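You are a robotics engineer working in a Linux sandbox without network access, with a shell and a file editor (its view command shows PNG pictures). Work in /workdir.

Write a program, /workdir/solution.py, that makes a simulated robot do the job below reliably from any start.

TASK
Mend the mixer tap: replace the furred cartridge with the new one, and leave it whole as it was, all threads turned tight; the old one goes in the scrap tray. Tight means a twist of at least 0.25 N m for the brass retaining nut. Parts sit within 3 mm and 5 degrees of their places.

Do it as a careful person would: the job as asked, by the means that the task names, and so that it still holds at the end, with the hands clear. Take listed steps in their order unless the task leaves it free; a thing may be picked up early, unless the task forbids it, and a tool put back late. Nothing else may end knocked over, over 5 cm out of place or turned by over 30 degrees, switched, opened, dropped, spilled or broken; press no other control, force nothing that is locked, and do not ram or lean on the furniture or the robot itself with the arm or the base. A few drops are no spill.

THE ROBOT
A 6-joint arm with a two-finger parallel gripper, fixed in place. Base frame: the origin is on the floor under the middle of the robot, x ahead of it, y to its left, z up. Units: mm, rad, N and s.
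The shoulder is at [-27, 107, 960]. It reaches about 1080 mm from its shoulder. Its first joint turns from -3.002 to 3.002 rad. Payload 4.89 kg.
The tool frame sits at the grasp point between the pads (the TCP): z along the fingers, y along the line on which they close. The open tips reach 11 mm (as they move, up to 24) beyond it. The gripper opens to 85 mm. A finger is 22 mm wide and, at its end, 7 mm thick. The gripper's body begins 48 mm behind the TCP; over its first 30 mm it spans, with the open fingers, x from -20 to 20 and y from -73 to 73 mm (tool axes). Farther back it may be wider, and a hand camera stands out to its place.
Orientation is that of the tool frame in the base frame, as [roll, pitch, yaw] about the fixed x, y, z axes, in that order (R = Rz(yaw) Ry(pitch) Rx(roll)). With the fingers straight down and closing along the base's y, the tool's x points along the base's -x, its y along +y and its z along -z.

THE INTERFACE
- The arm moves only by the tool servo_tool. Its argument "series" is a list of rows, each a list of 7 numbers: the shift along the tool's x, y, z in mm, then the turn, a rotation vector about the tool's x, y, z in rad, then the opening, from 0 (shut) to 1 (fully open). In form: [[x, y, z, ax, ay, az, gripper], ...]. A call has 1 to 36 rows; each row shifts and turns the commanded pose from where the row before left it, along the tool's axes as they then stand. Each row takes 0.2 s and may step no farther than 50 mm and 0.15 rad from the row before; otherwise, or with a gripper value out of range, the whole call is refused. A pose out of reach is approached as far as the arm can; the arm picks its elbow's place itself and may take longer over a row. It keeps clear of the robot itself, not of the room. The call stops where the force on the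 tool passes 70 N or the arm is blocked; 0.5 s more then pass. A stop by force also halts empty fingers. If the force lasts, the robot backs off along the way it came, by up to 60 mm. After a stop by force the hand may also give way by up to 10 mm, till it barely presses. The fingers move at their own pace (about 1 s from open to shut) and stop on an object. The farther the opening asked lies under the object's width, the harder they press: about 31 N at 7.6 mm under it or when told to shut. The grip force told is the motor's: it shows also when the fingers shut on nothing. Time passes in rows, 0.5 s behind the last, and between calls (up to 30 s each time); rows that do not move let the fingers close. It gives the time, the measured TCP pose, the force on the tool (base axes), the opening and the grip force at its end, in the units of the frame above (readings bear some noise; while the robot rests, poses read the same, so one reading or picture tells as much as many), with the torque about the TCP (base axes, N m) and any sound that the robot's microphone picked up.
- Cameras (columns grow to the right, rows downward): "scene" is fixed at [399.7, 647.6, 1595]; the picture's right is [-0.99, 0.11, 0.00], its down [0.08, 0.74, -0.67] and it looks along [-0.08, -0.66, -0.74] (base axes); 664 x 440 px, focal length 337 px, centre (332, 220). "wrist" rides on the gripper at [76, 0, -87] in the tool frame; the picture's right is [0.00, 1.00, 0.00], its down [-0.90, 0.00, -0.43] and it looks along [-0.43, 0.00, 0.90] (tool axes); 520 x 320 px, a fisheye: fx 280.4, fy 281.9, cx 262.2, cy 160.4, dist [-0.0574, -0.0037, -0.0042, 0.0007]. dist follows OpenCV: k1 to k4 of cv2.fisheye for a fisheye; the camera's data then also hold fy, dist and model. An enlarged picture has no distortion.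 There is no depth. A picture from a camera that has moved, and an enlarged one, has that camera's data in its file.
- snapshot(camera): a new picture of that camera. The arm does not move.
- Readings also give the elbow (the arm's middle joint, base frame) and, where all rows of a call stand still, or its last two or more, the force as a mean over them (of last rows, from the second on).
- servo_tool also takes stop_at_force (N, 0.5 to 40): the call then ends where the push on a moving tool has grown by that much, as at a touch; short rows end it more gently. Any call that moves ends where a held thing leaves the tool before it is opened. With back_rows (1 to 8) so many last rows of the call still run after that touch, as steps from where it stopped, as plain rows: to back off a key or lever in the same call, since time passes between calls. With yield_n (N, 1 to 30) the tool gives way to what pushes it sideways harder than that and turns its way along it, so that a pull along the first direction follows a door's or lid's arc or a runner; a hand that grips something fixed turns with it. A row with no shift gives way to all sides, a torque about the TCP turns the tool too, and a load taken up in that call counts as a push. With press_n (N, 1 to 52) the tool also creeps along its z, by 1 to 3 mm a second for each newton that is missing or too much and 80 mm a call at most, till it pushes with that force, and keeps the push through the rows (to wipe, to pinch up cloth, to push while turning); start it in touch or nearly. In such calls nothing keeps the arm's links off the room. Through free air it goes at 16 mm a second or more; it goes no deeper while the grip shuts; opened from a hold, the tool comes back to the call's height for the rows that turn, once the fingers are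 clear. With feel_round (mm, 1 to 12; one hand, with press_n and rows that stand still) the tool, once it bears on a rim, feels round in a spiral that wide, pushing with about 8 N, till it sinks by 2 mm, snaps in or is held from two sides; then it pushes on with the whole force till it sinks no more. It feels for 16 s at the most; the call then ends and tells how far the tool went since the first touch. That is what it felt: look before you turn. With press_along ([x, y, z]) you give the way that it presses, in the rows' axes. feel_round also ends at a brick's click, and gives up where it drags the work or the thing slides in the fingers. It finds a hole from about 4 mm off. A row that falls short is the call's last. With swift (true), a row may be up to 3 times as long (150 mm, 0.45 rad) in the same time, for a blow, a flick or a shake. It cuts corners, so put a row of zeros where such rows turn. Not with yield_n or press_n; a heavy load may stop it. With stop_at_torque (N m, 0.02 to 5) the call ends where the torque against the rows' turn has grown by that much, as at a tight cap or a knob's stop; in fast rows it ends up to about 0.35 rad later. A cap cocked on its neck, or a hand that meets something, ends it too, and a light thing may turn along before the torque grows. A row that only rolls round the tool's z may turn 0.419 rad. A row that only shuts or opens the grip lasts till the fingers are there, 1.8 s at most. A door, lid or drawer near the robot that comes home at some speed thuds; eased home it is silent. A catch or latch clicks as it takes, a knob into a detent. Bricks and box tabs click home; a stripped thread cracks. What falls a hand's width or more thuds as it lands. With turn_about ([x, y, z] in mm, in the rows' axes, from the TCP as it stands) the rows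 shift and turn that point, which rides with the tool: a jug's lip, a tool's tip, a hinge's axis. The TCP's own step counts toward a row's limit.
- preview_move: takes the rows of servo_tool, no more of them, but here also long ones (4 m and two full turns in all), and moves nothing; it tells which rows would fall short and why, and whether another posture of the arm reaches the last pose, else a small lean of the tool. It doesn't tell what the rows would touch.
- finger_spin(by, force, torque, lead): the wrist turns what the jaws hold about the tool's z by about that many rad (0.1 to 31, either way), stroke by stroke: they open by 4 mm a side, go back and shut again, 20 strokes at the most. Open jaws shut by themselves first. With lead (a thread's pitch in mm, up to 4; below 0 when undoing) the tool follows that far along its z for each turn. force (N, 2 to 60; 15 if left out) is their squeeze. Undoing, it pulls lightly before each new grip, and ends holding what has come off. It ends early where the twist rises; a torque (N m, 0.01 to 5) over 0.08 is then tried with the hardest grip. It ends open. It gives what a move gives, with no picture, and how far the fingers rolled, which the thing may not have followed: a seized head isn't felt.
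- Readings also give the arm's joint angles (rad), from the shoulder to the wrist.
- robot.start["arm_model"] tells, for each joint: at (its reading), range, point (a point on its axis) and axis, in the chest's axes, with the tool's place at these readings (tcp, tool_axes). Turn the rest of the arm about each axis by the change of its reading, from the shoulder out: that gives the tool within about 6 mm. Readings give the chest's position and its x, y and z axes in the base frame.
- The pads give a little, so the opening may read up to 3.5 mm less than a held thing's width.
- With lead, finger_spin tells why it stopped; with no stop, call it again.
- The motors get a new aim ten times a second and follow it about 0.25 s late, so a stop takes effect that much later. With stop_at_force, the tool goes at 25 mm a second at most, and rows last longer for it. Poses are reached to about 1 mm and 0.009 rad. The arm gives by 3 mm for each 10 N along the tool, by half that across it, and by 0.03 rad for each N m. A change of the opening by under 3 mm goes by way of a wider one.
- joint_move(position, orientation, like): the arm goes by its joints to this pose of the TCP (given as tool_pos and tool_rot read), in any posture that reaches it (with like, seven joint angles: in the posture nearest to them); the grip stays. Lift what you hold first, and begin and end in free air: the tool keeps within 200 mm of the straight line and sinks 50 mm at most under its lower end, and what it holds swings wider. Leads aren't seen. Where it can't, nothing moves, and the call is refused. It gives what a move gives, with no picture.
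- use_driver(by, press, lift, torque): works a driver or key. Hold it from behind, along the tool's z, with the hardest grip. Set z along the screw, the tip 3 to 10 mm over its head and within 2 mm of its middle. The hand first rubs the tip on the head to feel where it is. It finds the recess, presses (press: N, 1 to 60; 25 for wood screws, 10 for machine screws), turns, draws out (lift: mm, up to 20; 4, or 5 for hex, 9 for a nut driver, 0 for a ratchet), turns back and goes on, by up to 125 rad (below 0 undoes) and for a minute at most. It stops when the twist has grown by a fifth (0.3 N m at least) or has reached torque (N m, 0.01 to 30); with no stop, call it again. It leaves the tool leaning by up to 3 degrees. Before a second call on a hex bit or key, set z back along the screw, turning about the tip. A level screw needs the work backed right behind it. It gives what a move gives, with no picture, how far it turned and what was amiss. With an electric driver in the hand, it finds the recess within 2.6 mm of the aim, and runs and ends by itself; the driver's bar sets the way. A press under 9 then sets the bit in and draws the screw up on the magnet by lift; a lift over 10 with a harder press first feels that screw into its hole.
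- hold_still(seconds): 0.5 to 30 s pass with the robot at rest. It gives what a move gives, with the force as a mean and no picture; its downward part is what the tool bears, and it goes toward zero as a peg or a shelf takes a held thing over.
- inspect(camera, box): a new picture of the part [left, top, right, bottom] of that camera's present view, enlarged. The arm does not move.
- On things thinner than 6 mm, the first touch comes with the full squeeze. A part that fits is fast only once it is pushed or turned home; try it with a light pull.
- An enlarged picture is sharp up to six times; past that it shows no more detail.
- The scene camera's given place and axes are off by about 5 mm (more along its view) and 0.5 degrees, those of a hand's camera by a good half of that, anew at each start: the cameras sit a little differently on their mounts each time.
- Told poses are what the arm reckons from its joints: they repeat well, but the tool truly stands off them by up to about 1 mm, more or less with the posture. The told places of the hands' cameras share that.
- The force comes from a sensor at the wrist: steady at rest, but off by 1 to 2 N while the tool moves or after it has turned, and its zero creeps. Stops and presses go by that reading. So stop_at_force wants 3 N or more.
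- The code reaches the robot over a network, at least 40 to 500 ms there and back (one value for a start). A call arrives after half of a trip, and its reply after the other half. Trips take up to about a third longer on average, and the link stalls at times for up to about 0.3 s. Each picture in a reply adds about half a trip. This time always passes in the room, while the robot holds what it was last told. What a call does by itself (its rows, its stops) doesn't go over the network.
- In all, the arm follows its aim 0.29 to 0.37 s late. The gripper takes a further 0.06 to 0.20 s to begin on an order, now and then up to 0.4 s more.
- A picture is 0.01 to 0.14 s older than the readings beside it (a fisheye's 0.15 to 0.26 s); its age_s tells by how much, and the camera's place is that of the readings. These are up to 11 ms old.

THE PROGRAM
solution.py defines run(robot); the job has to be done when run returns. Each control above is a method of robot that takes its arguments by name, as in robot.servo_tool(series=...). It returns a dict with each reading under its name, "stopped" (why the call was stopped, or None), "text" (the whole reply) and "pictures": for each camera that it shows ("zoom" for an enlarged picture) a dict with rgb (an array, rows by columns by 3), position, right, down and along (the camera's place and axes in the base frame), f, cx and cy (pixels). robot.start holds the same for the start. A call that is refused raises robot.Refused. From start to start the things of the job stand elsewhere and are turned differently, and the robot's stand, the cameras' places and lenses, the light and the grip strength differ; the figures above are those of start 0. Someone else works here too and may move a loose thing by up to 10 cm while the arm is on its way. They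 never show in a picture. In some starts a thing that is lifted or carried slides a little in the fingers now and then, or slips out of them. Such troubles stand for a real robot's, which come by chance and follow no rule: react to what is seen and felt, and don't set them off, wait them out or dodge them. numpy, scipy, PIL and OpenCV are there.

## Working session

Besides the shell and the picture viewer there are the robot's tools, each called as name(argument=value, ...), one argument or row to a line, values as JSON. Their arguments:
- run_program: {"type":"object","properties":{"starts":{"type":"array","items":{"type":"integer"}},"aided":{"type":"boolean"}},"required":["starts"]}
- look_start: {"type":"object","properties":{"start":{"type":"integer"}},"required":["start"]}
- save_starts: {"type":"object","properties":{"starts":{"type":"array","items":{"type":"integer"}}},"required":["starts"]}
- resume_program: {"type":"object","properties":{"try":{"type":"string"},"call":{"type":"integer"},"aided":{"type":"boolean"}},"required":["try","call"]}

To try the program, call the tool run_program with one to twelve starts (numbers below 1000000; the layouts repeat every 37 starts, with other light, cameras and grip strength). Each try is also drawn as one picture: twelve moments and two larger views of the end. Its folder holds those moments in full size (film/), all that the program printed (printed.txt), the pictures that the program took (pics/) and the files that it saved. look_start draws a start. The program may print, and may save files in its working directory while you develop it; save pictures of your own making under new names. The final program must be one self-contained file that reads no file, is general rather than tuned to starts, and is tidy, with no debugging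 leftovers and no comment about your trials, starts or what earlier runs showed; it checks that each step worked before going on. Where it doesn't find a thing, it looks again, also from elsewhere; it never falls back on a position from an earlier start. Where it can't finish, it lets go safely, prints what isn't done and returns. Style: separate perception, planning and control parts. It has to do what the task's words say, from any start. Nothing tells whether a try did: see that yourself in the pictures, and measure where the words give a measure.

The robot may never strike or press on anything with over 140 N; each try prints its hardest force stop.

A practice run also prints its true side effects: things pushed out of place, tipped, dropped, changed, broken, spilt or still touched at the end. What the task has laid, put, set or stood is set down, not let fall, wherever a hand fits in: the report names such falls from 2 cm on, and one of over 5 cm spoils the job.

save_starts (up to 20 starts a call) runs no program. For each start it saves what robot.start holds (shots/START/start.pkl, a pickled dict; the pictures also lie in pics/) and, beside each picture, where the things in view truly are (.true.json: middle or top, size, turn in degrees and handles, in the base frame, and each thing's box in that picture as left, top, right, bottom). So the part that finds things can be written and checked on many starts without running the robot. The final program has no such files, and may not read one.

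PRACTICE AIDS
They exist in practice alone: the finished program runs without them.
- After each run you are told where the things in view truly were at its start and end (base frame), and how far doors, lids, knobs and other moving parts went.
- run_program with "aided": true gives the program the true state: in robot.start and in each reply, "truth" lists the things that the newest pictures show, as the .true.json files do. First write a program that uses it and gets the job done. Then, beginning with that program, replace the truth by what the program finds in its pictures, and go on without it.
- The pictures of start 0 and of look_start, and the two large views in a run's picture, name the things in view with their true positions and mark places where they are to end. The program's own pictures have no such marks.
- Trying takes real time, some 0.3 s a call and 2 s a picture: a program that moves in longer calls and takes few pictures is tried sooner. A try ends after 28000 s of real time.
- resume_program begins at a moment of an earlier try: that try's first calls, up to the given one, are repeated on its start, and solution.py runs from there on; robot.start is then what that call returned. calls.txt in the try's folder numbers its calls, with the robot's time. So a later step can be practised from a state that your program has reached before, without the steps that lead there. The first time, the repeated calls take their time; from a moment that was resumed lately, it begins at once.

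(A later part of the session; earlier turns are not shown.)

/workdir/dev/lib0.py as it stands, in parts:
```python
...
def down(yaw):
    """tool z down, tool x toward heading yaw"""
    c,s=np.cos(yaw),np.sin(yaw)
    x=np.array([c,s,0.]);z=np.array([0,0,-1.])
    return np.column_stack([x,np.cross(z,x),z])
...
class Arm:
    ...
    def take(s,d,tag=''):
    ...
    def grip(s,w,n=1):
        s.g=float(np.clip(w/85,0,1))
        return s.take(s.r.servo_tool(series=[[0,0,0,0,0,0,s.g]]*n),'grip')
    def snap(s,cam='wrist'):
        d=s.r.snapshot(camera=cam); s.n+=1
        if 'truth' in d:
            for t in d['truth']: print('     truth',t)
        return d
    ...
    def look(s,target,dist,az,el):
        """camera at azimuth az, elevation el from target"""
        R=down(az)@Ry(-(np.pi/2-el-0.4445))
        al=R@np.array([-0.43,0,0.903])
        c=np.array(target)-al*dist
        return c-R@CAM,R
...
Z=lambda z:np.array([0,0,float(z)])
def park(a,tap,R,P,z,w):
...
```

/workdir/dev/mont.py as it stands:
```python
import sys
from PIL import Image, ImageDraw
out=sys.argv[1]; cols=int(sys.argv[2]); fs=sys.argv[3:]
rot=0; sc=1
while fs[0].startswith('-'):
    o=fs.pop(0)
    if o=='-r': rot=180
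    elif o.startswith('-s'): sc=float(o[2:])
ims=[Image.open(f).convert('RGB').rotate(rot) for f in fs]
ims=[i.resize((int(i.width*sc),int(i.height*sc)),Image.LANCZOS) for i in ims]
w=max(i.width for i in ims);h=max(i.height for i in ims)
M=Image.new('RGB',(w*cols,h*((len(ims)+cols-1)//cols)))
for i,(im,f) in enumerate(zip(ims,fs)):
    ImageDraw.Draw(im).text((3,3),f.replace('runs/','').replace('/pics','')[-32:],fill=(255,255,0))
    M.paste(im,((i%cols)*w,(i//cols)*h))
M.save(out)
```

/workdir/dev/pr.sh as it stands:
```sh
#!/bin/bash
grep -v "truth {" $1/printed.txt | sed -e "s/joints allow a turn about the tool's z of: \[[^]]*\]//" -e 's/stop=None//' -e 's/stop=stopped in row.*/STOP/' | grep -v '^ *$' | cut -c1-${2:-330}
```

```bash
cd /workdir; R=$(ls -d runs/* | tail -1); dev/pr.sh $R 250 | head -40; python3 dev/mont.py pics/a.png 3 -r $R/pics/*zoom.png
```

```text
[0] start t=93.7 p=[829.8, 375.2, 905.9] r=[3.141, -0.002, -3.141] F=[0.1, -0.3, -0.1] T=[0.05, 0.04, -0.01] w=54.3 g=30.8 j6=0.297 
       mean force: [0.22, -0.17, 0.02] | 
[1] go[830. 375. 965.] t=95.8 p=[829.7, 375.0, 965.7] r=[3.141, -0.002, -3.141] F=[-0.1, 0.1, -0.2] T=[-0.02, -0.02, -0.02] w=54.3 g=30.3 j6=0.297 
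     TRUE new cartridge [763.0, 234.0, 789.0] 28.0 0 [749.0, 829.0]
     TRUE heat limiter ring [731.0, 571.0, 754.0] -90.0 0 [749.0, 760.0]
     TRUE brass retaining nut [830.0, 375.0, 885.0] -90.0 0 [877.0, 894.0]
     TRUE chrome dome cover [830.0, 375.0, 954.0] -90.0 0 [941.0, 967.0]
     TRUE tap lever [631.0, 536.0, 756.0] 179.0 175 [731.0, 781.0]
     TRUE furred cartridge [830.0, 375.0, 887.0] -90.0 0 [847.0, 927.0]
[4] go[800. 490. 940.] t=99.0 p=[799.8, 489.8, 940.5] r=[3.141, 0.0, -3.141] F=[0.1, -0.4, 0.1] T=[0.06, 0.01, 0.01] w=54.3 g=30.5 j6=0.433 
[5] go[800. 490. 785.] t=101.5 p=[800.4, 489.8, 785.5] r=[3.14, 0.0, -3.141] F=[0.0, -0.4, 0.1] T=[0.05, 0.03, 0.01] w=54.3 g=30.9 j6=0.433 
[6] go[800. 490. 767.] t=104.1 p=[800.5, 489.9, 773.3] r=[3.141, -0.002, -3.141] F=[0.0, 0.7, 0.8] T=[-0.11, 0.01, -0.01] w=54.3 g=30.7 j6=0.433 STOP
        | stopped in row 9: the force on the tool changed by as much as was asked; the commanded pose now lies on the row's line, as far along as the tool got
[7] grip t=106.0 p=[800.5, 489.9, 773.3] r=[3.141, -0.002, -3.141] F=[0.1, 0.4, 0.2] T=[-0.07, 0.0, -0.01] w=72.4 g=0.1 j6=0.433 
       mean force: [0.05, 0.46, 0.28] | 
[8] go[800. 490. 833.] t=107.3 p=[799.6, 490.1, 832.6] r=[3.141, 0.0, -3.141] F=[0.3, 0.6, 0.0] T=[-0.08, 0.03, -0.02] w=72.4 g=0.1 j6=0.435 
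     TRUE chrome dome cover [800.0, 490.0, 762.0] -90.0 0 [749.0, 775.0]
[11] go[800. 490. 940.] t=109.7 p=[799.5, 490.6, 940.3] r=[-3.141, 0.007, -3.141] F=[0.4, 0.2, -0.1] T=[-0.03, 0.04, -0.02] w=72.4 g=0.1 j6=0.436 
[12] go[830. 375. 970.] t=111.3 p=[828.8, 374.8, 970.0] r=[-3.141, 0.005, -3.141] F=[0.3, 0.2, -0.3] T=[-0.02, 0.03, -0.03] w=72.4 g=0.1 j6=0.297 
[15] go[754.4 375.  946.1] t=114.5 p=[752.9, 375.6, 945.6] r=[-3.136, 0.829, -3.138] F=[1.0, 0.2, -0.1] T=[0.04, 0.09, -0.03] w=72.4 g=0.0 j6=0.29 
[18] go[830. 375. 950.] t=117.5 p=[829.3, 374.7, 949.8] r=[-3.139, 0.004, 3.134] F=[0.5, 0.2, 0.1] T=[-0.03, 0.06, -0.02] w=62.4 g=0.0 j6=0.304 
[19] go[830. 375. 901.] t=119.8 p=[828.8, 374.7, 901.4] r=[-3.139, 0.002, 3.134] F=[0.2, 0.4, 0.3] T=[-0.05, 0.01, 0.01] w=62.4 g=0.0 j6=0.304 
[20] grip t=121.5 p=[828.8, 374.6, 901.7] r=[-3.139, 0.004, 3.134] F=[0.3, -0.5, 0.8] T=[-0.04, 0.01, 0.01] w=42.0 g=30.7 j6=0.304 
       mean force: [0.12, -0.07, 0.63] | 
[23] go[830. 375. 901.] t=123.9 p=[828.8, 374.6, 901.7] r=[-3.138, 0.003, -3.129] F=[0.1, -1.5, 3.7] T=[0.2, 0.15, -0.16] w=42.0 g=30.9 j6=0.284 
       mean force: [0.26, 0.1, 2.27] | 
[24] go[830. 375. 901.] t=125.4 p=[828.8, 374.6, 901.7] r=[-3.138, 0.006, -3.105] F=[0.7, -0.7, 2.6] T=[-0.27, -0.06, -0.07] w=42.0 g=30.8 j6=0.262 
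       mean force: [0.08, 0.32, 2.87] | 
[25] go[830. 375. 901.] t=126.9 p=[828.8, 374.6, 901.7] r=[-3.138, 0.005, -3.089] F=[0.6, -1.0, 3.0] T=[-0.18, -0.06, -0.07] w=42.0 g=30.3 j6=0.244 
       mean force: [0.43, 0.09, 2.94] | 
[26] go[830. 375. 901.] t=128.4 p=[828.8, 374.5, 901.7] r=[-3.136, 0.005, -3.065] F=[1.3, -0.8, 2.9] T=[0.0, 0.15, -0.1] w=42.0 g=31.0 j6=0.222 
       mean force: [0.61, 0.19, 2.87] | 
[27] go[830. 375. 901.] t=129.9 p=[828.8, 374.5, 901.7] r=[-3.136, 0.005, -3.047] F=[0.4, -0.7, 3.6] T=[-0.04, 0.03, -0.08] w=42.0 g=31.0 j6=0.204 
       mean force: [0.53, 0.07, 3.07] | 
[28] go[830. 375. 901.] t=131.4 p=[828.8, 374.5, 901.7] r=[-3.138, 0.005, -3.025] F=[0.7, 0.3, 3.0] T=[0.01, 0.07, -0.05] w=42.0 g=30.5 j6=0.18 
       mean force: [0.68, 0.35, 2.96] | 
[29] go[830. 375. 901.] t=134.1 p=[829.6, 373.8, 901.8] r=[-3.14, 0.005, -2.101] F=[1.0, -3.4, 3.2] T=[0.12, 0.14, -0.06] w=42.0 g=31.0 j6=-0.745 
       mean force: [0.79, -3.78, 3.09] | 
     TRUE brass retaining nut [830.0, 375.0, 885.0] -30.0 0 [877.0, 894.0]
[31] go[830. 375. 901.] t=137.4 p=[830.5, 373.9, 902.3] r=[-3.141, 0.002, -1.051] F=[6.4, -3.2, 2.5] T=[0.28, 0.51, -0.06] w=42.0 g=30.7 j6=-1.796 
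```

View /workdir/pics/a.png

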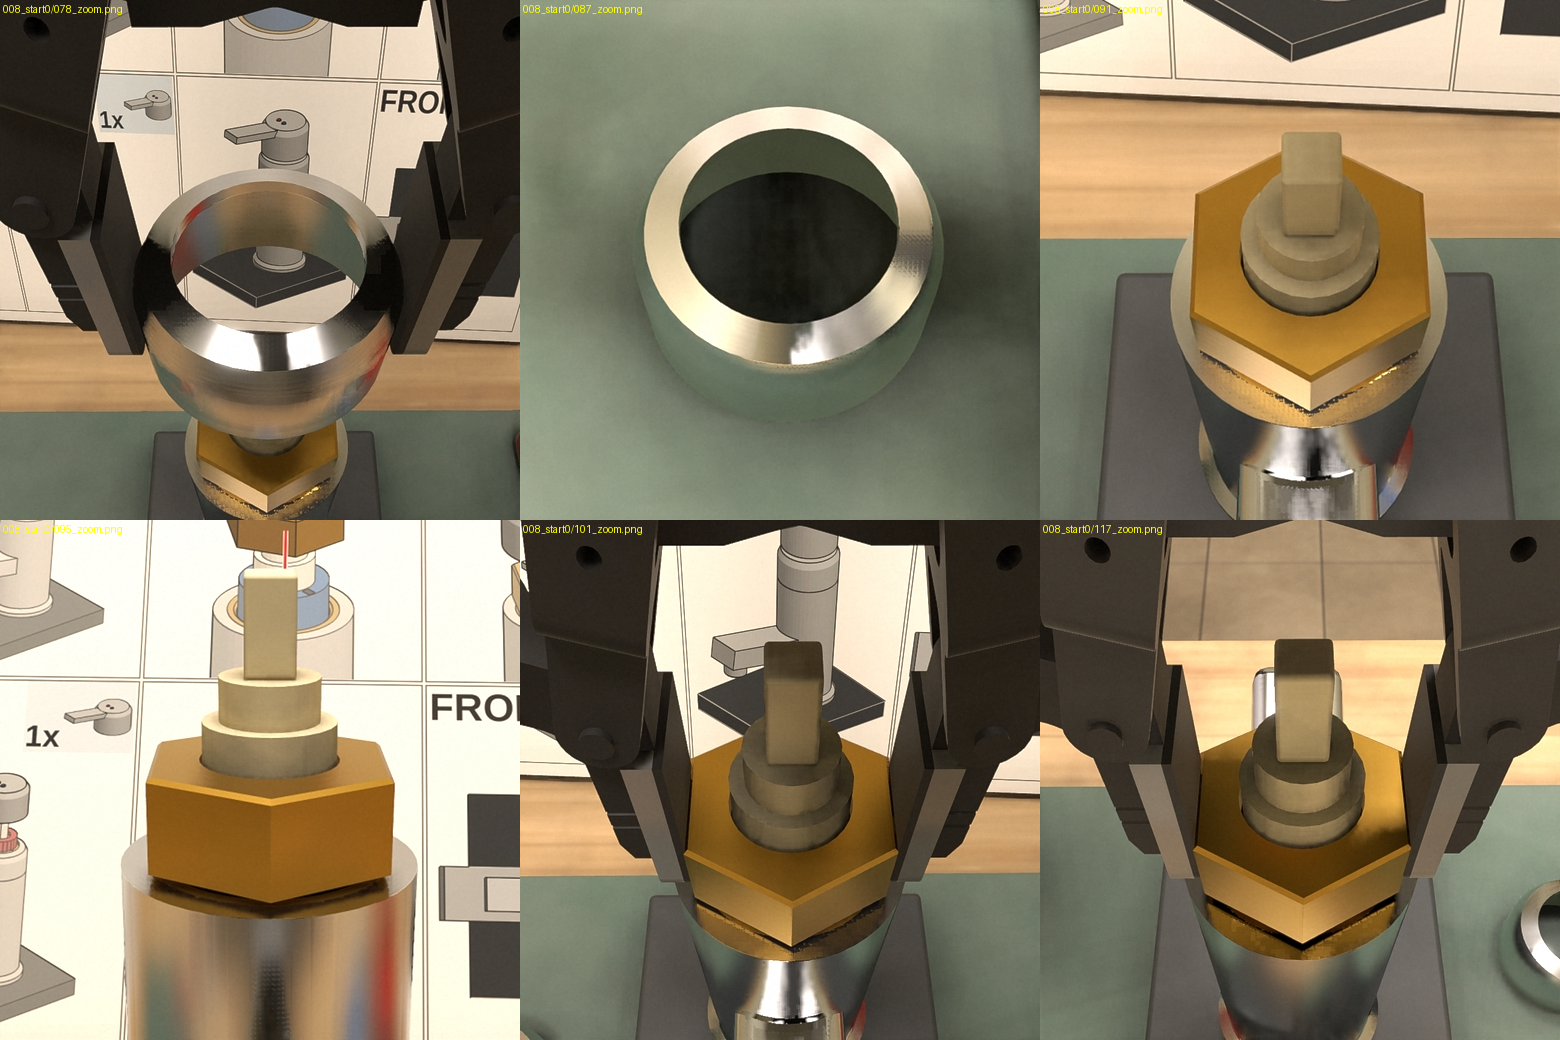

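```bash
cd /workdir; cat > dev/e4.py <<'E'
def run(robot):
    a=Arm(robot); a.g=30/85
    tap=np.array([830,375,0.]); R=down(np.pi)
    def roll(by,dz=0,**kw):
        n=int(np.ceil(abs(by)/0.35))
        d=a.take(robot.servo_tool(series=[[0,0,dz/n,0,0,by/n,a.g]]*n+[[0,0,0,0,0,0,a.g]]*2,**kw),f'roll {by:.2f}'); return d
    def shift(x,y,z):
        return a.take(robot.servo_tool(series=[[x,y,z,0,0,0,a.g]]+[[0,0,0,0,0,0,a.g]]*2),f'shift')
    a.grip(60); shift(1.2,0,0)
    for k in range(6):
        a.grip(60); roll(5.236); a.grip(30); roll(-5.236,-1.25); a.snap()
        d=shift(0,0,-2.5); a.snap()
        if d['mean force'][2]>-2.5: break
        shift(0,0,2.5)
    a.sync()
    a.go(a.cp+Z(20),step=4); a.zat(tap+Z(900),45)
    a.go(tap+Z(965),step=10); roll(np.pi); a.sync()
    a.zat(tap+Z(955),45)
    park(a,tap,R,(730,490),901-128,62)
    a.zat(tap+Z(890),45)
    p,R2=a.look(tap+Z(890),200,np.pi,0.3); a.go(p,R2)
    a.zat(tap+Z(890),45)
    a.go(tap+Z(950),R,g=52/85,sync=True)
    a.go(tap+Z(901),R,step=8,sync=True)
    a.grip(20)
    for i in range(4):
        a.go(a.cp+Z(1.5),still=2)
    a.go(tap+Z(960),step=5)
    a.zat(tap+Z(935),55)
E
cat dev/lib0.py dev/e4.py > solution.py; tail -5 runs/008_start0/calls.txt
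```

```text
89 137.7 s snapshot
90 140.8 s servo_tool
91 141.1 s snapshot
92 141.5 s snapshot
93 141.9 s inspect
```

resume_program(
  try="008_start0",
  call=90,
  aided=true,
)

```text
start 0: the program ran to its end; ended at 248 s after 64 calls; force stops 0; side effects: mixer worn is still touched; picture: runs/009_start0/film.png
truly, at the start (base frame, mm): new cartridge middle [763.0, 234.0, 789.0], turned 28.0 degrees; chrome dome cover middle [830.0, 375.0, 888.0], turned -90.0 degrees; tap lever middle [804.0, 375.0, 923.0], turned -90.0 degrees; scrap tray top [845.0, 180.0, 753.0], turned -90.0 degrees
truly, at the end (base frame, mm): new cartridge middle [763.0, 234.0, 789.0], turned 28.0 degrees; heat limiter ring middle [731.0, 571.0, 754.0], turned -90.0 degrees; brass retaining nut middle [731.0, 491.0, 758.0], turned 30.0 degrees; chrome dome cover middle [800.0, 490.0, 762.0], turned -90.0 degrees; tap lever middle [631.0, 536.0, 756.0], turned 179.0 degrees; furred cartridge middle [830.0, 375.0, 946.0], turned -90.0 degrees; scrap tray top [845.0, 180.0, 753.0], turned -90.0 degrees; mixer tap body middle [806.0, 375.0, 812.0], turned -90.0 degrees; tap repair work board middle [805.0, 375.0, 744.0], turned -90.0 degrees; mixer tap leaflet middle [1060.0, 417.0, 873.0], turned -93.0 degrees; scrap tray middle [845.0, 180.0, 764.0], turned -90.0 degrees
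ts allow a turn about the tool's z of: [2.443, -3.491]
[49] go[830. 375. 970.] t=228.1 p=[829.1, 374.8, 970.6] r=[3.137, 0.0, 3.142] F=[-0.2, 0.0, -0.4] T=[0.0, -0.02, -0.01] w=62.4 g=0.0 j6=0.295 stop=None
       joints allow a turn about the tool's z of: [2.618, -3.316]
[52] go[754.4 375.  946.1] t=231.1 p=[753.4, 375.9, 946.9] r=[-3.138, 0.831, -3.14] F=[0.5, 0.3, -0.3] T=[0.02, 0.05, -0.04] w=62.0 g=0.0 j6=0.291 stop=None
       joints allow a turn about the tool's z of: [2.618, -3.316]
[55] go[830. 375. 950.] t=234.0 p=[830.6, 374.9, 949.4] r=[3.137, -0.002, 3.138] F=[-0.1, -0.3, 0.1] T=[0.04, -0.01, 0.01] w=52.4 g=0.0 j6=0.297 stop=None
       joints allow a turn about the tool's z of: [2.618, -3.316]
[56] go[830. 375. 901.] t=236.3 p=[829.7, 374.8, 900.5] r=[-3.138, -0.004, 3.14] F=[0.1, 0.8, -0.4] T=[-0.11, 0.02, 0.0] w=52.0 g=0.0 j6=0.298 stop=None
       joints allow a turn about the tool's z of: [2.618, -3.316]
[57] grip t=237.8 p=[829.6, 374.9, 900.7] r=[-3.138, -0.004, 3.14] F=[0.0, 0.3, 0.1] T=[-0.03, 0.01, -0.01] w=34.8 g=30.7 j6=0.298 stop=None
       mean force: [0.13, 0.44, 0.09] | joints allow a turn about the tool's z of: [2.618, -3.316]
[58] go[830.  375.  902.5] t=239.3 p=[829.8, 374.9, 901.9] r=[-3.138, -0.004, 3.14] F=[0.0, 0.4, -0.8] T=[-0.05, 0.02, -0.02] w=34.8 g=31.2 j6=0.298 stop=None
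       mean force: [0.11, 0.42, -0.92] | joints allow a turn about the tool's z of: [2.618, -3.316]
[59] go[830. 375. 904.] t=240.8 p=[829.7, 374.9, 903.9] r=[-3.138, -0.004, 3.14] F=[0.3, 0.6, -1.1] T=[-0.08, 0.05, -0.01] w=34.8 g=30.5 j6=0.298 stop=None
       mean force: [0.22, 0.4, -0.93] | joints allow a turn about the tool's z of: [2.618, -3.316]
[60] go[830.  375.  905.5] t=242.3 p=[829.7, 374.6, 904.7] r=[-3.138, -0.004, 3.14] F=[0.4, 0.2, -0.8] T=[-0.03, 0.07, -0.02] w=34.8 g=31.0 j6=0.298 stop=None
       mean force: [0.34, 0.34, -0.81] | joints allow a turn about the tool's z of: [2.618, -3.316]
[61] go[830. 375. 907.] t=243.8 p=[829.8, 374.6, 906.2] r=[-3.138, -0.004, 3.14] F=[0.0, 0.4, -0.8] T=[-0.05, 0.02, -0.01] w=34.8 g=30.8 j6=0.298 stop=None
       mean force: [0.14, 0.31, -0.59] | joints allow a turn about the tool's z of: [2.618, -3.316]
[62] go[830. 375. 960.] t=247.0 p=[829.5, 374.9, 959.1] r=[-3.138, -0.005, 3.14] F=[-0.1, 0.2, -1.2] T=[-0.03, 0.01, -0.02] w=34.8 g=30.7 j6=0.298 stop=None
       joints allow a turn about the tool's z of: [2.618, -3.316]
     TRUE furred cartridge [830.0, 375.0, 946.0] -90.0 0 [906.0, 986.0]
```

```bash
cd /workdir; R=$(ls -d runs/* | tail -1); dev/pr.sh $R 200 | grep -v "mean force: [^|]*| *$" | head -70; python3 dev/mont.py pics/a.png 3 -r $R/pics/*zoom.png
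```

```text
[0] start t=140.8 p=[830.8, 375.1, 902.3] r=[3.141, -0.002, -0.002] F=[8.6, -0.7, 1.9] T=[0.29, 0.28, -0.04] w=42.0 g=30.7 j6=-2.843 
[1] grip t=142.7 p=[830.9, 375.0, 902.3] r=[3.141, -0.002, -0.002] F=[1.5, -1.7, -0.7] T=[0.27, 0.19, 0.0] w=60.5 g=0.2 j6=-2.845 
[2] shift t=144.2 p=[830.1, 375.0, 901.5] r=[3.141, -0.002, -0.002] F=[1.3, -1.6, -0.5] T=[0.27, 0.15, -0.01] w=60.5 g=0.1 j6=-2.843 
[3] grip t=145.3 p=[830.1, 375.0, 901.4] r=[3.141, -0.002, -0.002] F=[1.0, -1.3, -0.6] T=[0.21, 0.11, 0.0] w=60.5 g=0.0 j6=-2.843 
[4] roll 5.24 t=149.6 p=[830.4, 375.0, 901.2] r=[3.14, -0.002, 1.044] F=[-0.8, 1.5, 0.5] T=[-0.23, -0.09, -0.02] w=60.5 g=0.0 j6=2.393 
[5] grip t=151.3 p=[830.1, 375.2, 901.3] r=[-3.142, -0.002, 1.045] F=[-2.3, 2.4, 1.2] T=[-0.11, 0.05, -0.05] w=42.0 g=31.3 j6=2.393 
[6] roll -5.24 t=155.6 p=[830.3, 374.9, 902.5] r=[3.14, -0.002, -0.003] F=[1.1, -1.5, -0.3] T=[0.3, 0.13, 0.03] w=42.0 g=30.4 j6=-2.841 
     TRUE new cartridge [763.0, 234.0, 789.0] 28.0 0 [749.0, 829.0]
     TRUE heat limiter ring [731.0, 571.0, 754.0] -90.0 0 [749.0, 760.0]
     TRUE brass retaining nut [830.0, 375.0, 887.0] 30.0 0 [879.0, 896.0]
     TRUE chrome dome cover [800.0, 490.0, 762.0] -90.0 0 [749.0, 775.0]
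     TRUE furred cartridge [830.0, 375.0, 887.0] -90.0 0 [847.0, 927.0]
[8] shift t=157.5 p=[830.3, 374.9, 902.6] r=[3.14, -0.002, -0.005] F=[1.9, -3.1, -6.3] T=[0.45, 0.26, -0.04] w=42.0 g=30.9 j6=-2.841 
[10] shift t=159.5 p=[830.3, 374.9, 902.5] r=[3.14, -0.002, -0.005] F=[0.6, -1.7, -1.4] T=[0.8, 0.3, -0.03] w=42.0 g=30.6 j6=-2.84 
[11] grip t=161.0 p=[830.3, 374.9, 902.6] r=[3.14, -0.002, -0.005] F=[1.1, -1.6, -0.6] T=[0.26, 0.12, -0.01] w=60.1 g=0.0 j6=-2.841 
[12] roll 5.24 t=165.3 p=[830.4, 374.7, 902.2] r=[3.14, 0.003, 1.045] F=[-1.0, 1.8, 0.6] T=[-0.28, -0.13, -0.02] w=60.5 g=0.1 j6=2.393 
[13] grip t=167.0 p=[830.0, 375.0, 902.4] r=[3.142, 0.003, 1.047] F=[-2.4, 3.0, 0.3] T=[-0.4, -0.16, 0.01] w=42.0 g=30.7 j6=2.393 
[14] roll -5.24 t=171.2 p=[830.1, 374.5, 903.4] r=[-3.141, 0.001, -0.004] F=[3.3, -0.6, -0.3] T=[0.28, 0.41, -0.01] w=42.0 g=30.4 j6=-2.843 
     TRUE brass retaining nut [830.0, 375.0, 888.0] -30.0 0 [880.0, 897.0]
[16] shift t=173.2 p=[830.0, 374.5, 903.5] r=[-3.141, 0.001, -0.004] F=[3.5, -0.8, -5.9] T=[0.29, 0.36, 0.0] w=42.0 g=30.4 j6=-2.843 
     TRUE brass retaining nut [830.0, 375.0, 889.0] -30.0 0 [880.0, 897.0]
[18] shift t=175.1 p=[830.0, 374.5, 903.4] r=[-3.141, 0.001, -0.004] F=[2.2, -1.2, -3.2] T=[0.27, 0.39, 0.0] w=42.0 g=31.0 j6=-2.841 
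[19] grip t=177.0 p=[829.8, 374.5, 903.5] r=[3.14, -0.007, -0.004] F=[0.9, -1.4, -0.5] T=[0.23, 0.1, -0.02] w=60.1 g=0.2 j6=-2.841 
[20] roll 5.24 t=181.3 p=[830.4, 374.5, 904.1] r=[3.138, -0.002, 1.045] F=[-0.5, 1.9, 0.8] T=[-0.3, -0.08, -0.02] w=60.1 g=0.0 j6=2.393 
[21] grip t=183.0 p=[829.9, 374.8, 904.2] r=[3.14, -0.002, 1.045] F=[-3.0, 2.9, 0.9] T=[-0.25, -0.05, -0.01] w=42.0 g=31.1 j6=2.391 
[22] roll -5.24 t=187.3 p=[830.1, 374.6, 905.4] r=[3.14, -0.002, -0.005] F=[1.3, -1.8, -0.5] T=[0.31, 0.16, 0.0] w=42.0 g=30.8 j6=-2.84 
     TRUE brass retaining nut [830.0, 375.0, 890.0] -90.0 0 [881.0, 898.0]
[24] shift t=189.2 p=[830.1, 374.6, 905.5] r=[3.14, -0.002, -0.005] F=[0.7, -2.1, -6.1] T=[0.31, 0.12, 0.02] w=42.0 g=30.8 j6=-2.84 
[26] shift t=191.1 p=[830.1, 374.6, 905.4] r=[3.14, -0.002, -0.005] F=[0.6, -2.0, -1.5] T=[0.31, 0.15, 0.01] w=42.0 g=30.7 j6=-2.84 
[27] grip t=192.6 p=[830.1, 374.6, 905.5] r=[3.14, -0.002, -0.005] F=[1.2, -1.7, -0.5] T=[0.28, 0.15, -0.01] w=60.1 g=0.1 j6=-2.84 
[28] roll 5.24 t=196.9 p=[830.2, 374.8, 905.4] r=[3.138, 0.002, 1.042] F=[-0.6, 1.9, 0.6] T=[-0.29, -0.08, -0.02] w=60.1 g=0.1 j6=2.396 
[29] grip t=198.6 p=[830.1, 374.8, 905.6] r=[3.14, 0.002, 1.044] F=[-1.2, 2.1, 1.0] T=[-0.26, -0.07, -0.03] w=42.0 g=30.3 j6=2.395 
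[30] roll -5.24 t=202.9 p=[829.7, 374.9, 906.5] r=[3.138, -0.003, -0.003] F=[1.4, -1.5, -0.4] T=[0.26, 0.17, -0.01] w=42.0 g=30.9 j6=-2.841 
     TRUE brass retaining nut [830.0, 375.0, 891.0] -150.0 0 [882.0, 900.0]
[32] shift t=204.8 p=[829.9, 374.8, 909.5] r=[3.138, -0.004, -0.005] F=[1.2, -1.8, -1.5] T=[0.28, 0.16, -0.01] w=42.0 g=30.7 j6=-2.84 
     TRUE brass retaining nut [830.0, 375.0, 894.0] -150.0 0 [885.0, 902.0]
[34] go[829.9 374.8 929.5] t=207.2 p=[830.0, 374.9, 929.5] r=[3.138, -0.004, -0.005] F=[1.1, -1.9, -1.2] T=[0.29, 0.13, -0.01] w=42.0 g=31.1 j6=-2.84 
     TRUE brass retaining nut [830.0, 375.0, 913.0] -150.0 0 [905.0, 922.0]
     TRUE tap lever [631.0, 536.0, 756.0] 179.0 175 [731.0, 781.0]
[37] go[830. 375. 965.] t=209.8 p=[829.9, 374.7, 965.3] r=[3.138, -0.004, -0.005] F=[1.4, -1.8, -1.3] T=[0.29, 0.16, -0.03] w=42.0 g=30.4 j6=-2.84 
[38] roll 3.14 t=212.9 p=[830.5, 375.0, 965.3] r=[-3.138, 0.0, 3.141] F=[0.3, 0.3, -0.5] T=[-0.03, 0.03, -0.01] w=42.0 g=30.6 j6=0.297 
     TRUE brass retaining nut [831.0, 375.0, 949.0] 30.0 0 [941.0, 958.0]
[41] go[730. 490. 940.] t=216.2 p=[729.6, 490.9, 940.3] r=[3.138, 0.002, 3.142] F=[0.3, 0.1, -0.5] T=[-0.02, 0.04, -0.02] w=42.0 g=30.6 j6=0.469 
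[42] go[730. 490. 785.] t=218.7 p=[730.6, 491.0, 784.3] r=[3.138, 0.002, 3.142] F=[0.2, 0.0, -0.4] T=[-0.02, 0.02, -0.01] w=42.0 g=30.5 j6=0.468 
[43] go[730. 490. 767.] t=221.2 p=[730.9, 490.8, 773.5] r=[3.138, 0.002, 3.142] F=[0.0, 0.4, 0.2] T=[-0.06, -0.02, 0.01] w=42.0 g=30.0 j6=0.469 STOP
        | stopped in row 9: the force on the tool changed by as much as was asked; the commanded pose now lies on the row's line, as far along as the tool got
[44] grip t=222.7 p=[730.9, 490.8, 773.5] r=[3.138, 0.002, 3.142] F=[0.1, 0.5, 0.1] T=[-0.08, 0.02, 0.0] w=62.0 g=0.1 j6=0.469 
[45] go[730. 490. 833.] t=224.0 p=[730.0, 490.1, 833.4] r=[3.138, 0.002, 3.142] F=[-0.2, -0.1, -0.2] T=[0.02, -0.02, -0.02] w=62.4 g=0.1 j6=0.468 
     TRUE brass retaining nut [731.0, 491.0, 758.0] 30.0 0 [749.0, 766.0]
[48] go[730. 490. 940.] t=226.4 p=[729.3, 490.1, 940.1] r=[3.138, 0.002, 3.142] F=[0.4, 0.4, -0.4] T=[-0.03, 0.06, -0.02] w=62.0 g=0.1 j6=0.469 
[49] go[830. 375. 970.] t=228.1 p=[829.1, 374.8, 970.6] r=[3.137, 0.0, 3.142] F=[-0.2, 0.0, -0.4] T=[0.0, -0.02, -0.01] w=62.4 g=0.0 j6=0.295 
[52] go[754.4 375.  946.1] t=231.1 p=[753.4, 375.9, 946.9] r=[-3.138, 0.831, -3.14] F=[0.5, 0.3, -0.3] T=[0.02, 0.05, -0.04] w=62.0 g=0.0 j6=0.291 
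[55] go[830. 375. 950.] t=234.0 p=[830.6, 374.9, 949.4] r=[3.137, -0.002, 3.138] F=[-0.1, -0.3, 0.1] T=[0.04, -0.01, 0.01] w=52.4 g=0.0 j6=0.297 
[56] go[830. 375. 901.] t=236.3 p=[829.7, 374.8, 900.5] r=[-3.138, -0.004, 3.14] F=[0.1, 0.8, -0.4] T=[-0.11, 0.02, 0.0] w=52.0 g=0.0 j6=0.298 
[57] grip t=237.8 p=[829.6, 374.9, 900.7] r=[-3.138, -0.004, 3.14] F=[0.0, 0.3, 0.1] T=[-0.03, 0.01, -0.01] w=34.8 g=30.7 j6=0.298 
[58] go[830.  375.  902.5] t=239.3 p=[829.8, 374.9, 901.9] r=[-3.138, -0.004, 3.14] F=[0.0, 0.4, -0.8] T=[-0.05, 0.02, -0.02] w=34.8 g=31.2 j6=0.298 
[59] go[830. 375. 904.] t=240.8 p=[829.7, 374.9, 903.9] r=[-3.138, -0.004, 3.14] F=[0.3, 0.6, -1.1] T=[-0.08, 0.05, -0.01] w=34.8 g=30.5 j6=0.298 
[60] go[830.  375.  905.5] t=242.3 p=[829.7, 374.6, 904.7] r=[-3.138, -0.004, 3.14] F=[0.4, 0.2, -0.8] T=[-0.03, 0.07, -0.02] w=34.8 g=31.0 j6=0.298 
[61] go[830. 375. 907.] t=243.8 p=[829.8, 374.6, 906.2] r=[-3.138, -0.004, 3.14] F=[0.0, 0.4, -0.8] T=[-0.05, 0.02, -0.01] w=34.8 g=30.8 j6=0.298 
[62] go[830. 375. 960.] t=247.0 p=[829.5, 374.9, 959.1] r=[-3.138, -0.005, 3.14] F=[-0.1, 0.2, -1.2] T=[-0.03, 0.01, -0.02] w=34.8 g=30.7 j6=0.298 
     TRUE furred cartridge [830.0, 375.0, 946.0] -90.0 0 [906.0, 986.0]
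```

View /workdir/pics/a.png

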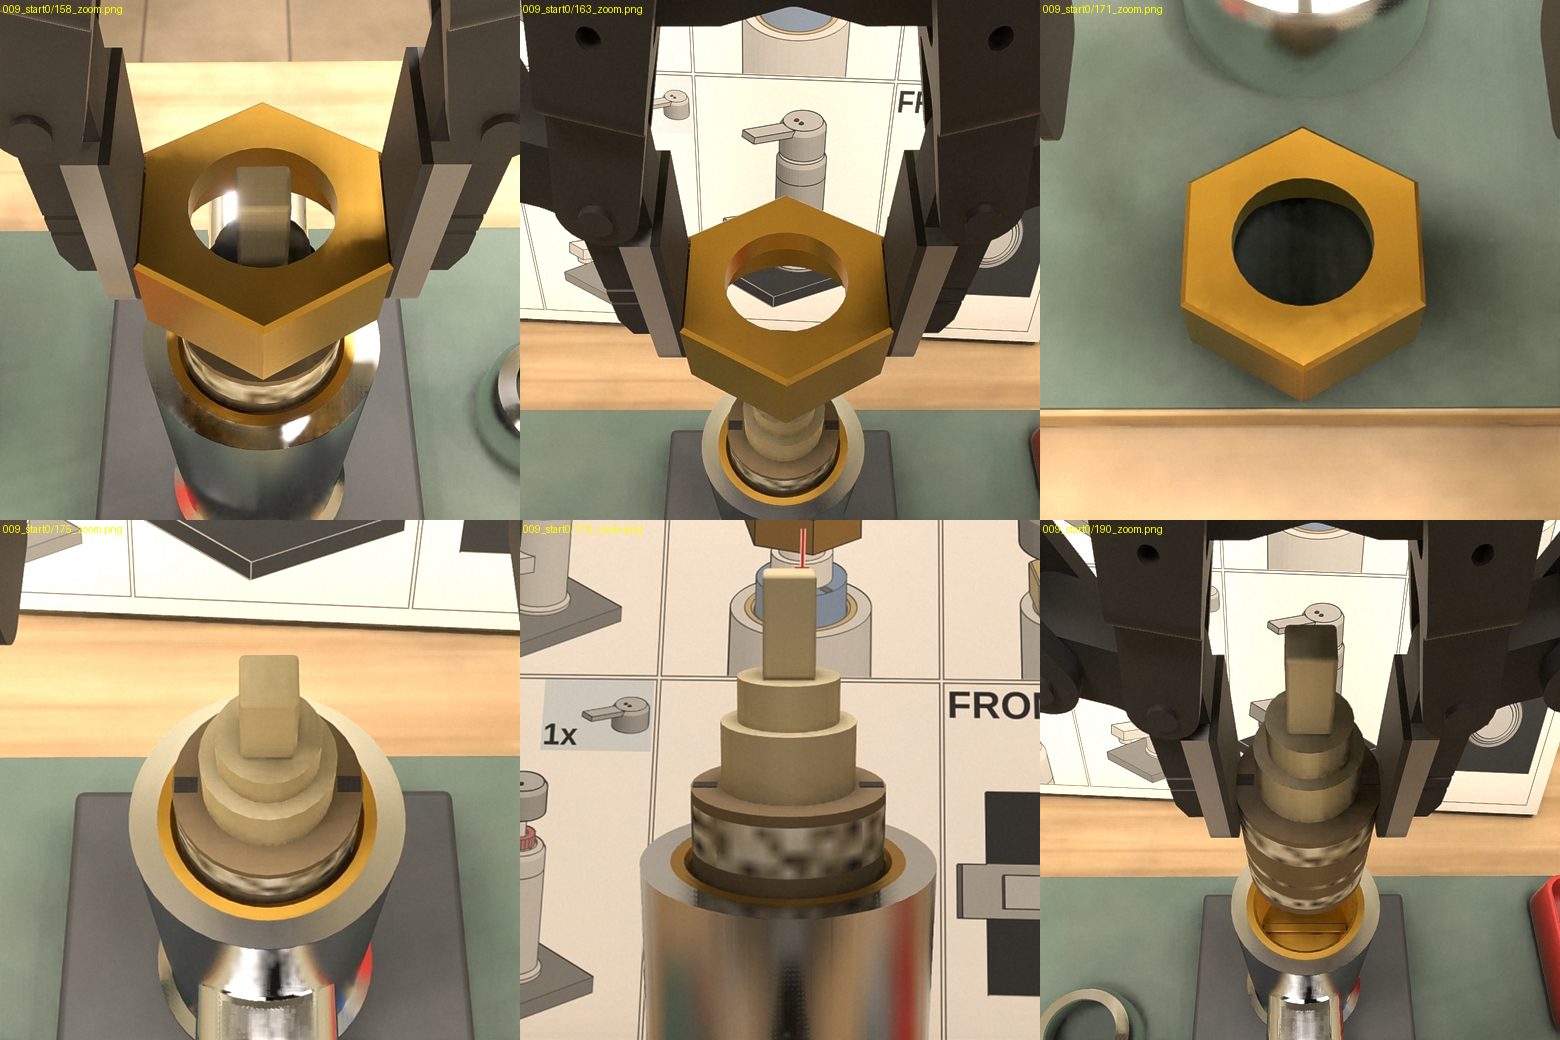

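```bash
cd /workdir; cat >> dev/lib0.py <<'E'
def _roll(a,by,dz=0,st=0.35,**kw):
    n=int(np.ceil(abs(by)/st))
    d=a.take(a.r.servo_tool(series=[[0,0,dz/n,0,0,by/n,a.g]]*n+[[0,0,0,0,0,0,a.g]]*2,**kw),f'roll {by:.2f}'); a.sync(); return d
def _shift(a,x,y,z):
    d=a.take(a.r.servo_tool(series=[[x,y,z,0,0,0,a.g]]+[[0,0,0,0,0,0,a.g]]*2),f'shift'); a.sync(); return d
Arm.roll=_roll; Arm.shift=_shift
E
cat > dev/e4.py <<'E'
def run(robot):
    a=Arm(robot); a.g=20/85
    tap=np.array([830,375,0.]); R=down(np.pi)
    park(a,tap,R,(845,180),901-94,50)
    a.zat(tap+Z(865),35)
    p,R2=a.look(tap+Z(870),190,np.pi,1.4); a.go(p,R2)
    a.zat(tap+Z(865),35)
    C=np.array([763,234,0.])
    a.go(C+Z(970),R,sync=True)
    for az in (np.pi,-np.pi/2,-np.pi/6):
        p,R2=a.look(C+Z(790),210,az,0.7); a.go(p,R2,sync=True)
        a.zat(C+Z(790),45)
    Rg=down(np.radians(28+90))
    a.go(C+Z(940),R,sync=True)
    a.go(C+Z(880),Rg,sync=True,g=55/85)
    a.zat(C+Z(790),45)
    a.go(C+Z(803),Rg,sync=True,step=10)
    a.grip(20)
    a.go(C+Z(960),step=20)
    a.go(tap+Z(960),R,step=20)
    a.go(tap+Z(935),R,sync=True)
    a.zat(tap+Z(910),55)
    a.go(tap+Z(895),R,sync=True,step=2,stop_at_force=5)
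    a.zat(tap+Z(890),45)
    for by in (0.03,0.03,0.03,-0.12,-0.03,-0.03,0.09):
        a.roll(by); a.snap()
    a.grip(50)
    a.go(tap+Z(970),R,sync=True)
    a.zat(tap+Z(890),45)
E
cat dev/lib0.py dev/e4.py > solution.py; tail -3 runs/009_start0/calls.txt;  cat > dev/pr.sh <<'E'
#!/bin/bash
grep -v "truth {" $1/printed.txt | sed -e "s/joints allow a turn about the tool's z of: \[[^]]*\]//" -e 's/stop=None//' -e 's/stop=stopped in row.*/STOP/' -e 's/mean force: \[[^]]*\]//' -e 's/the force on the tool changed by as much as was asked.*got/force/' | grep -v '^[ |]*$' | cut -c1-${2:-330}
E
```

```text
152 247.0 s servo_tool
153 247.6 s snapshot
154 248.0 s inspect
```

resume_program(
  try="009_start0",
  call=152,
  aided=true,
)

```text
start 0: the program ran to its end; ended at 315 s after 56 calls; force stops 0; side effects: none; picture: runs/010_start0/film.png
truly, at the start (base frame, mm): new cartridge middle [763.0, 234.0, 789.0], turned 28.0 degrees; chrome dome cover middle [830.0, 375.0, 888.0], turned -90.0 degrees; tap lever middle [804.0, 375.0, 923.0], turned -90.0 degrees; scrap tray top [845.0, 180.0, 753.0], turned -90.0 degrees
truly, at the end (base frame, mm): new cartridge middle [830.0, 375.0, 887.0], turned 91.0 degrees; heat limiter ring middle [731.0, 571.0, 754.0], turned -90.0 degrees; brass retaining nut middle [731.0, 491.0, 758.0], turned 30.0 degrees; chrome dome cover middle [800.0, 490.0, 762.0], turned -90.0 degrees; tap lever middle [631.0, 536.0, 756.0], turned 179.0 degrees; furred cartridge middle [845.0, 180.0, 793.0], turned -90.0 degrees; scrap tray top [845.0, 180.0, 753.0], turned -90.0 degrees; mixer tap body middle [806.0, 375.0, 812.0], turned -90.0 degrees; tap repair work board middle [805.0, 375.0, 744.0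], turned -90.0 degrees; mixer tap leaflet middle [1060.0, 417.0, 873.0], turned -93.0 degrees; scrap tray middle [845.0, 180.0, 764.0], turned -90.0 degrees
[2.618, -3.316]
     TRUE new cartridge [830.0, 375.0, 913.0] 88.0 0 [873.0, 953.0]
[41] roll 0.03 t=301.5 p=[829.9, 374.9, 927.9] r=[-3.138, 0.003, 3.081] F=[-0.1, 0.2, -0.3] T=[-0.03, 0.0, -0.01] w=34.8 g=30.6 j6=0.358 stop=None
       mean force: [0.13, 0.19, -0.21] | joints allow a turn about the tool's z of: [2.618, -3.316]
     TRUE new cartridge [830.0, 375.0, 913.0] 86.0 0 [873.0, 953.0]
[43] roll 0.03 t=303.4 p=[829.9, 374.9, 927.6] r=[-3.138, 0.003, 3.054] F=[0.3, 0.7, -0.5] T=[-0.08, 0.03, -0.02] w=34.8 g=31.0 j6=0.386 stop=None
       mean force: [0.29, 0.64, -0.54] | joints allow a turn about the tool's z of: [2.618, -3.316]
     TRUE new cartridge [830.0, 375.0, 913.0] 85.0 0 [873.0, 953.0]
[45] roll -0.12 t=305.4 p=[829.9, 374.9, 928.1] r=[-3.138, 0.004, -3.112] F=[0.4, 0.1, -0.6] T=[0.0, 0.05, 0.0] w=34.8 g=31.4 j6=0.269 stop=None
       mean force: [0.42, 0.05, -0.58] | joints allow a turn about the tool's z of: [2.793, -3.316]
     TRUE new cartridge [830.0, 375.0, 913.0] 91.0 0 [873.0, 953.0]
[47] roll -0.03 t=307.3 p=[829.8, 374.8, 927.9] r=[-3.138, 0.004, -3.075] F=[0.2, 0.1, -0.7] T=[-0.02, 0.04, 0.01] w=34.8 g=31.3 j6=0.23 stop=None
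       mean force: [0.18, 0.29, -0.59] | joints allow a turn about the tool's z of: [2.793, -3.142]
     TRUE new cartridge [830.0, 375.0, 913.0] 94.0 0 [873.0, 953.0]
[49] roll -0.03 t=309.2 p=[829.8, 374.8, 927.7] r=[-3.138, 0.004, -3.049] F=[0.2, 0.2, -0.4] T=[-0.03, 0.05, 0.0] w=34.8 g=30.8 j6=0.204 stop=None
       mean force: [0.16, 0.27, -0.44] | joints allow a turn about the tool's z of: [2.793, -3.142]
     TRUE new cartridge [830.0, 375.0, 913.0] 95.0 0 [873.0, 953.0]
[51] roll 0.09 t=311.2 p=[829.8, 374.9, 927.6] r=[-3.138, 0.002, -3.136] F=[0.3, 0.4, -0.8] T=[-0.07, 0.05, 0.0] w=34.8 g=31.0 j6=0.291 stop=None
       mean force: [0.31, 0.3, -0.54] | joints allow a turn about the tool's z of: [2.618, -3.316]
     TRUE new cartridge [830.0, 375.0, 913.0] 90.0 0 [873.0, 953.0]
[53] grip t=313.1 p=[829.8, 374.8, 927.7] r=[-3.138, 0.002, -3.136] F=[0.5, 0.2, -0.1] T=[-0.04, 0.06, -0.01] w=49.7 g=0.2 j6=0.291 stop=None
       mean force: [0.54, 0.31, -0.22] | joints allow a turn about the tool's z of: [2.618, -3.316]
[54] go[830. 375. 970.] t=314.4 p=[830.2, 375.1, 970.8] r=[3.136, 0.003, 3.138] F=[0.7, 0.3, -0.3] T=[-0.04, 0.09, -0.02] w=49.7 g=0.1 j6=0.298 stop=None
       joints allow a turn about the tool's z of: [2.618, -3.316]
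     TRUE new cartridge [830.0, 375.0, 887.0] 91.0 0 [847.0, 927.0]
```

```bash
cd /workdir; R=$(ls -d runs/* | tail -1); dev/pr.sh $R 200 | tail -28 | head -14; python3 dev/mont.py pics/a.png 4 -r -s0.85 $R/pics/*zoom.png
```

```text
[25] go[763. 234. 940.] t=280.5 p=[762.8, 233.9, 940.2] r=[-3.14, 0.0, 3.14] F=[0.0, -0.4, -0.3] T=[0.04, 0.01, -0.02] w=50.1 g=0.2 j6=0.141 
[26] go[763. 234. 880.] t=283.0 p=[762.7, 234.0, 879.4] r=[-3.14, -0.003, 2.06] F=[-0.5, 0.7, -0.1] T=[-0.12, -0.06, -0.01] w=55.2 g=0.1 j6=1.222 
[29] go[763. 234. 803.] t=286.4 p=[762.6, 234.0, 803.8] r=[3.14, -0.002, 2.061] F=[-0.8, 0.4, 0.3] T=[-0.07, -0.09, 0.01] w=55.2 g=0.0 j6=1.22 
[30] grip t=288.1 p=[762.5, 234.1, 804.0] r=[3.138, 0.0, 2.061] F=[-0.8, 0.6, 0.5] T=[-0.09, -0.08, 0.0] w=34.8 g=30.8 j6=1.22 
[31] go[763. 234. 960.] t=290.6 p=[762.5, 234.0, 960.7] r=[3.138, 0.0, 2.061] F=[-0.6, 1.0, -0.8] T=[-0.16, -0.07, -0.02] w=34.8 g=30.7 j6=1.22 
[32] go[830. 375. 960.] t=293.1 p=[829.4, 375.1, 961.1] r=[-3.14, -0.002, 3.138] F=[-0.1, -0.3, -1.2] T=[0.04, -0.04, -0.01] w=34.8 g=30.6 j6=0.3 
[33] go[830. 375. 935.] t=294.2 p=[830.1, 374.8, 935.2] r=[3.136, 0.005, -3.138] F=[0.3, -0.2, 0.1] T=[0.03, 0.06, 0.0] w=34.8 g=30.2 j6=0.291 
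     TRUE new cartridge [831.0, 375.0, 919.0] 90.0 0 [879.0, 960.0]
[36] go[830. 375. 895.] t=297.2 p=[829.9, 374.7, 928.0] r=[3.136, 0.005, -3.138] F=[-0.4, -0.1, -0.1] T=[-0.02, 0.08, 0.0] w=34.8 g=30.6 j6=0.291 STOP
        | stopped in row 7: force
     TRUE new cartridge [830.0, 375.0, 913.0] 90.0 0 [873.0, 953.0]
[39] roll 0.03 t=299.5 p=[829.9, 374.8, 928.0] r=[-3.138, 0.004, 3.119] F=[-0.1, 0.4, -0.1] T=[-0.07, 0.01, 0.0] w=34.8 g=30.7 j6=0.321 
     TRUE new cartridge [830.0, 375.0, 913.0] 88.0 0 [873.0, 953.0]
[41] roll 0.03 t=301.5 p=[829.9, 374.9, 927.9] r=[-3.138, 0.003, 3.081] F=[-0.1, 0.2, -0.3] T=[-0.03, 0.0, -0.01] w=34.8 g=30.6 j6=0.358 
```

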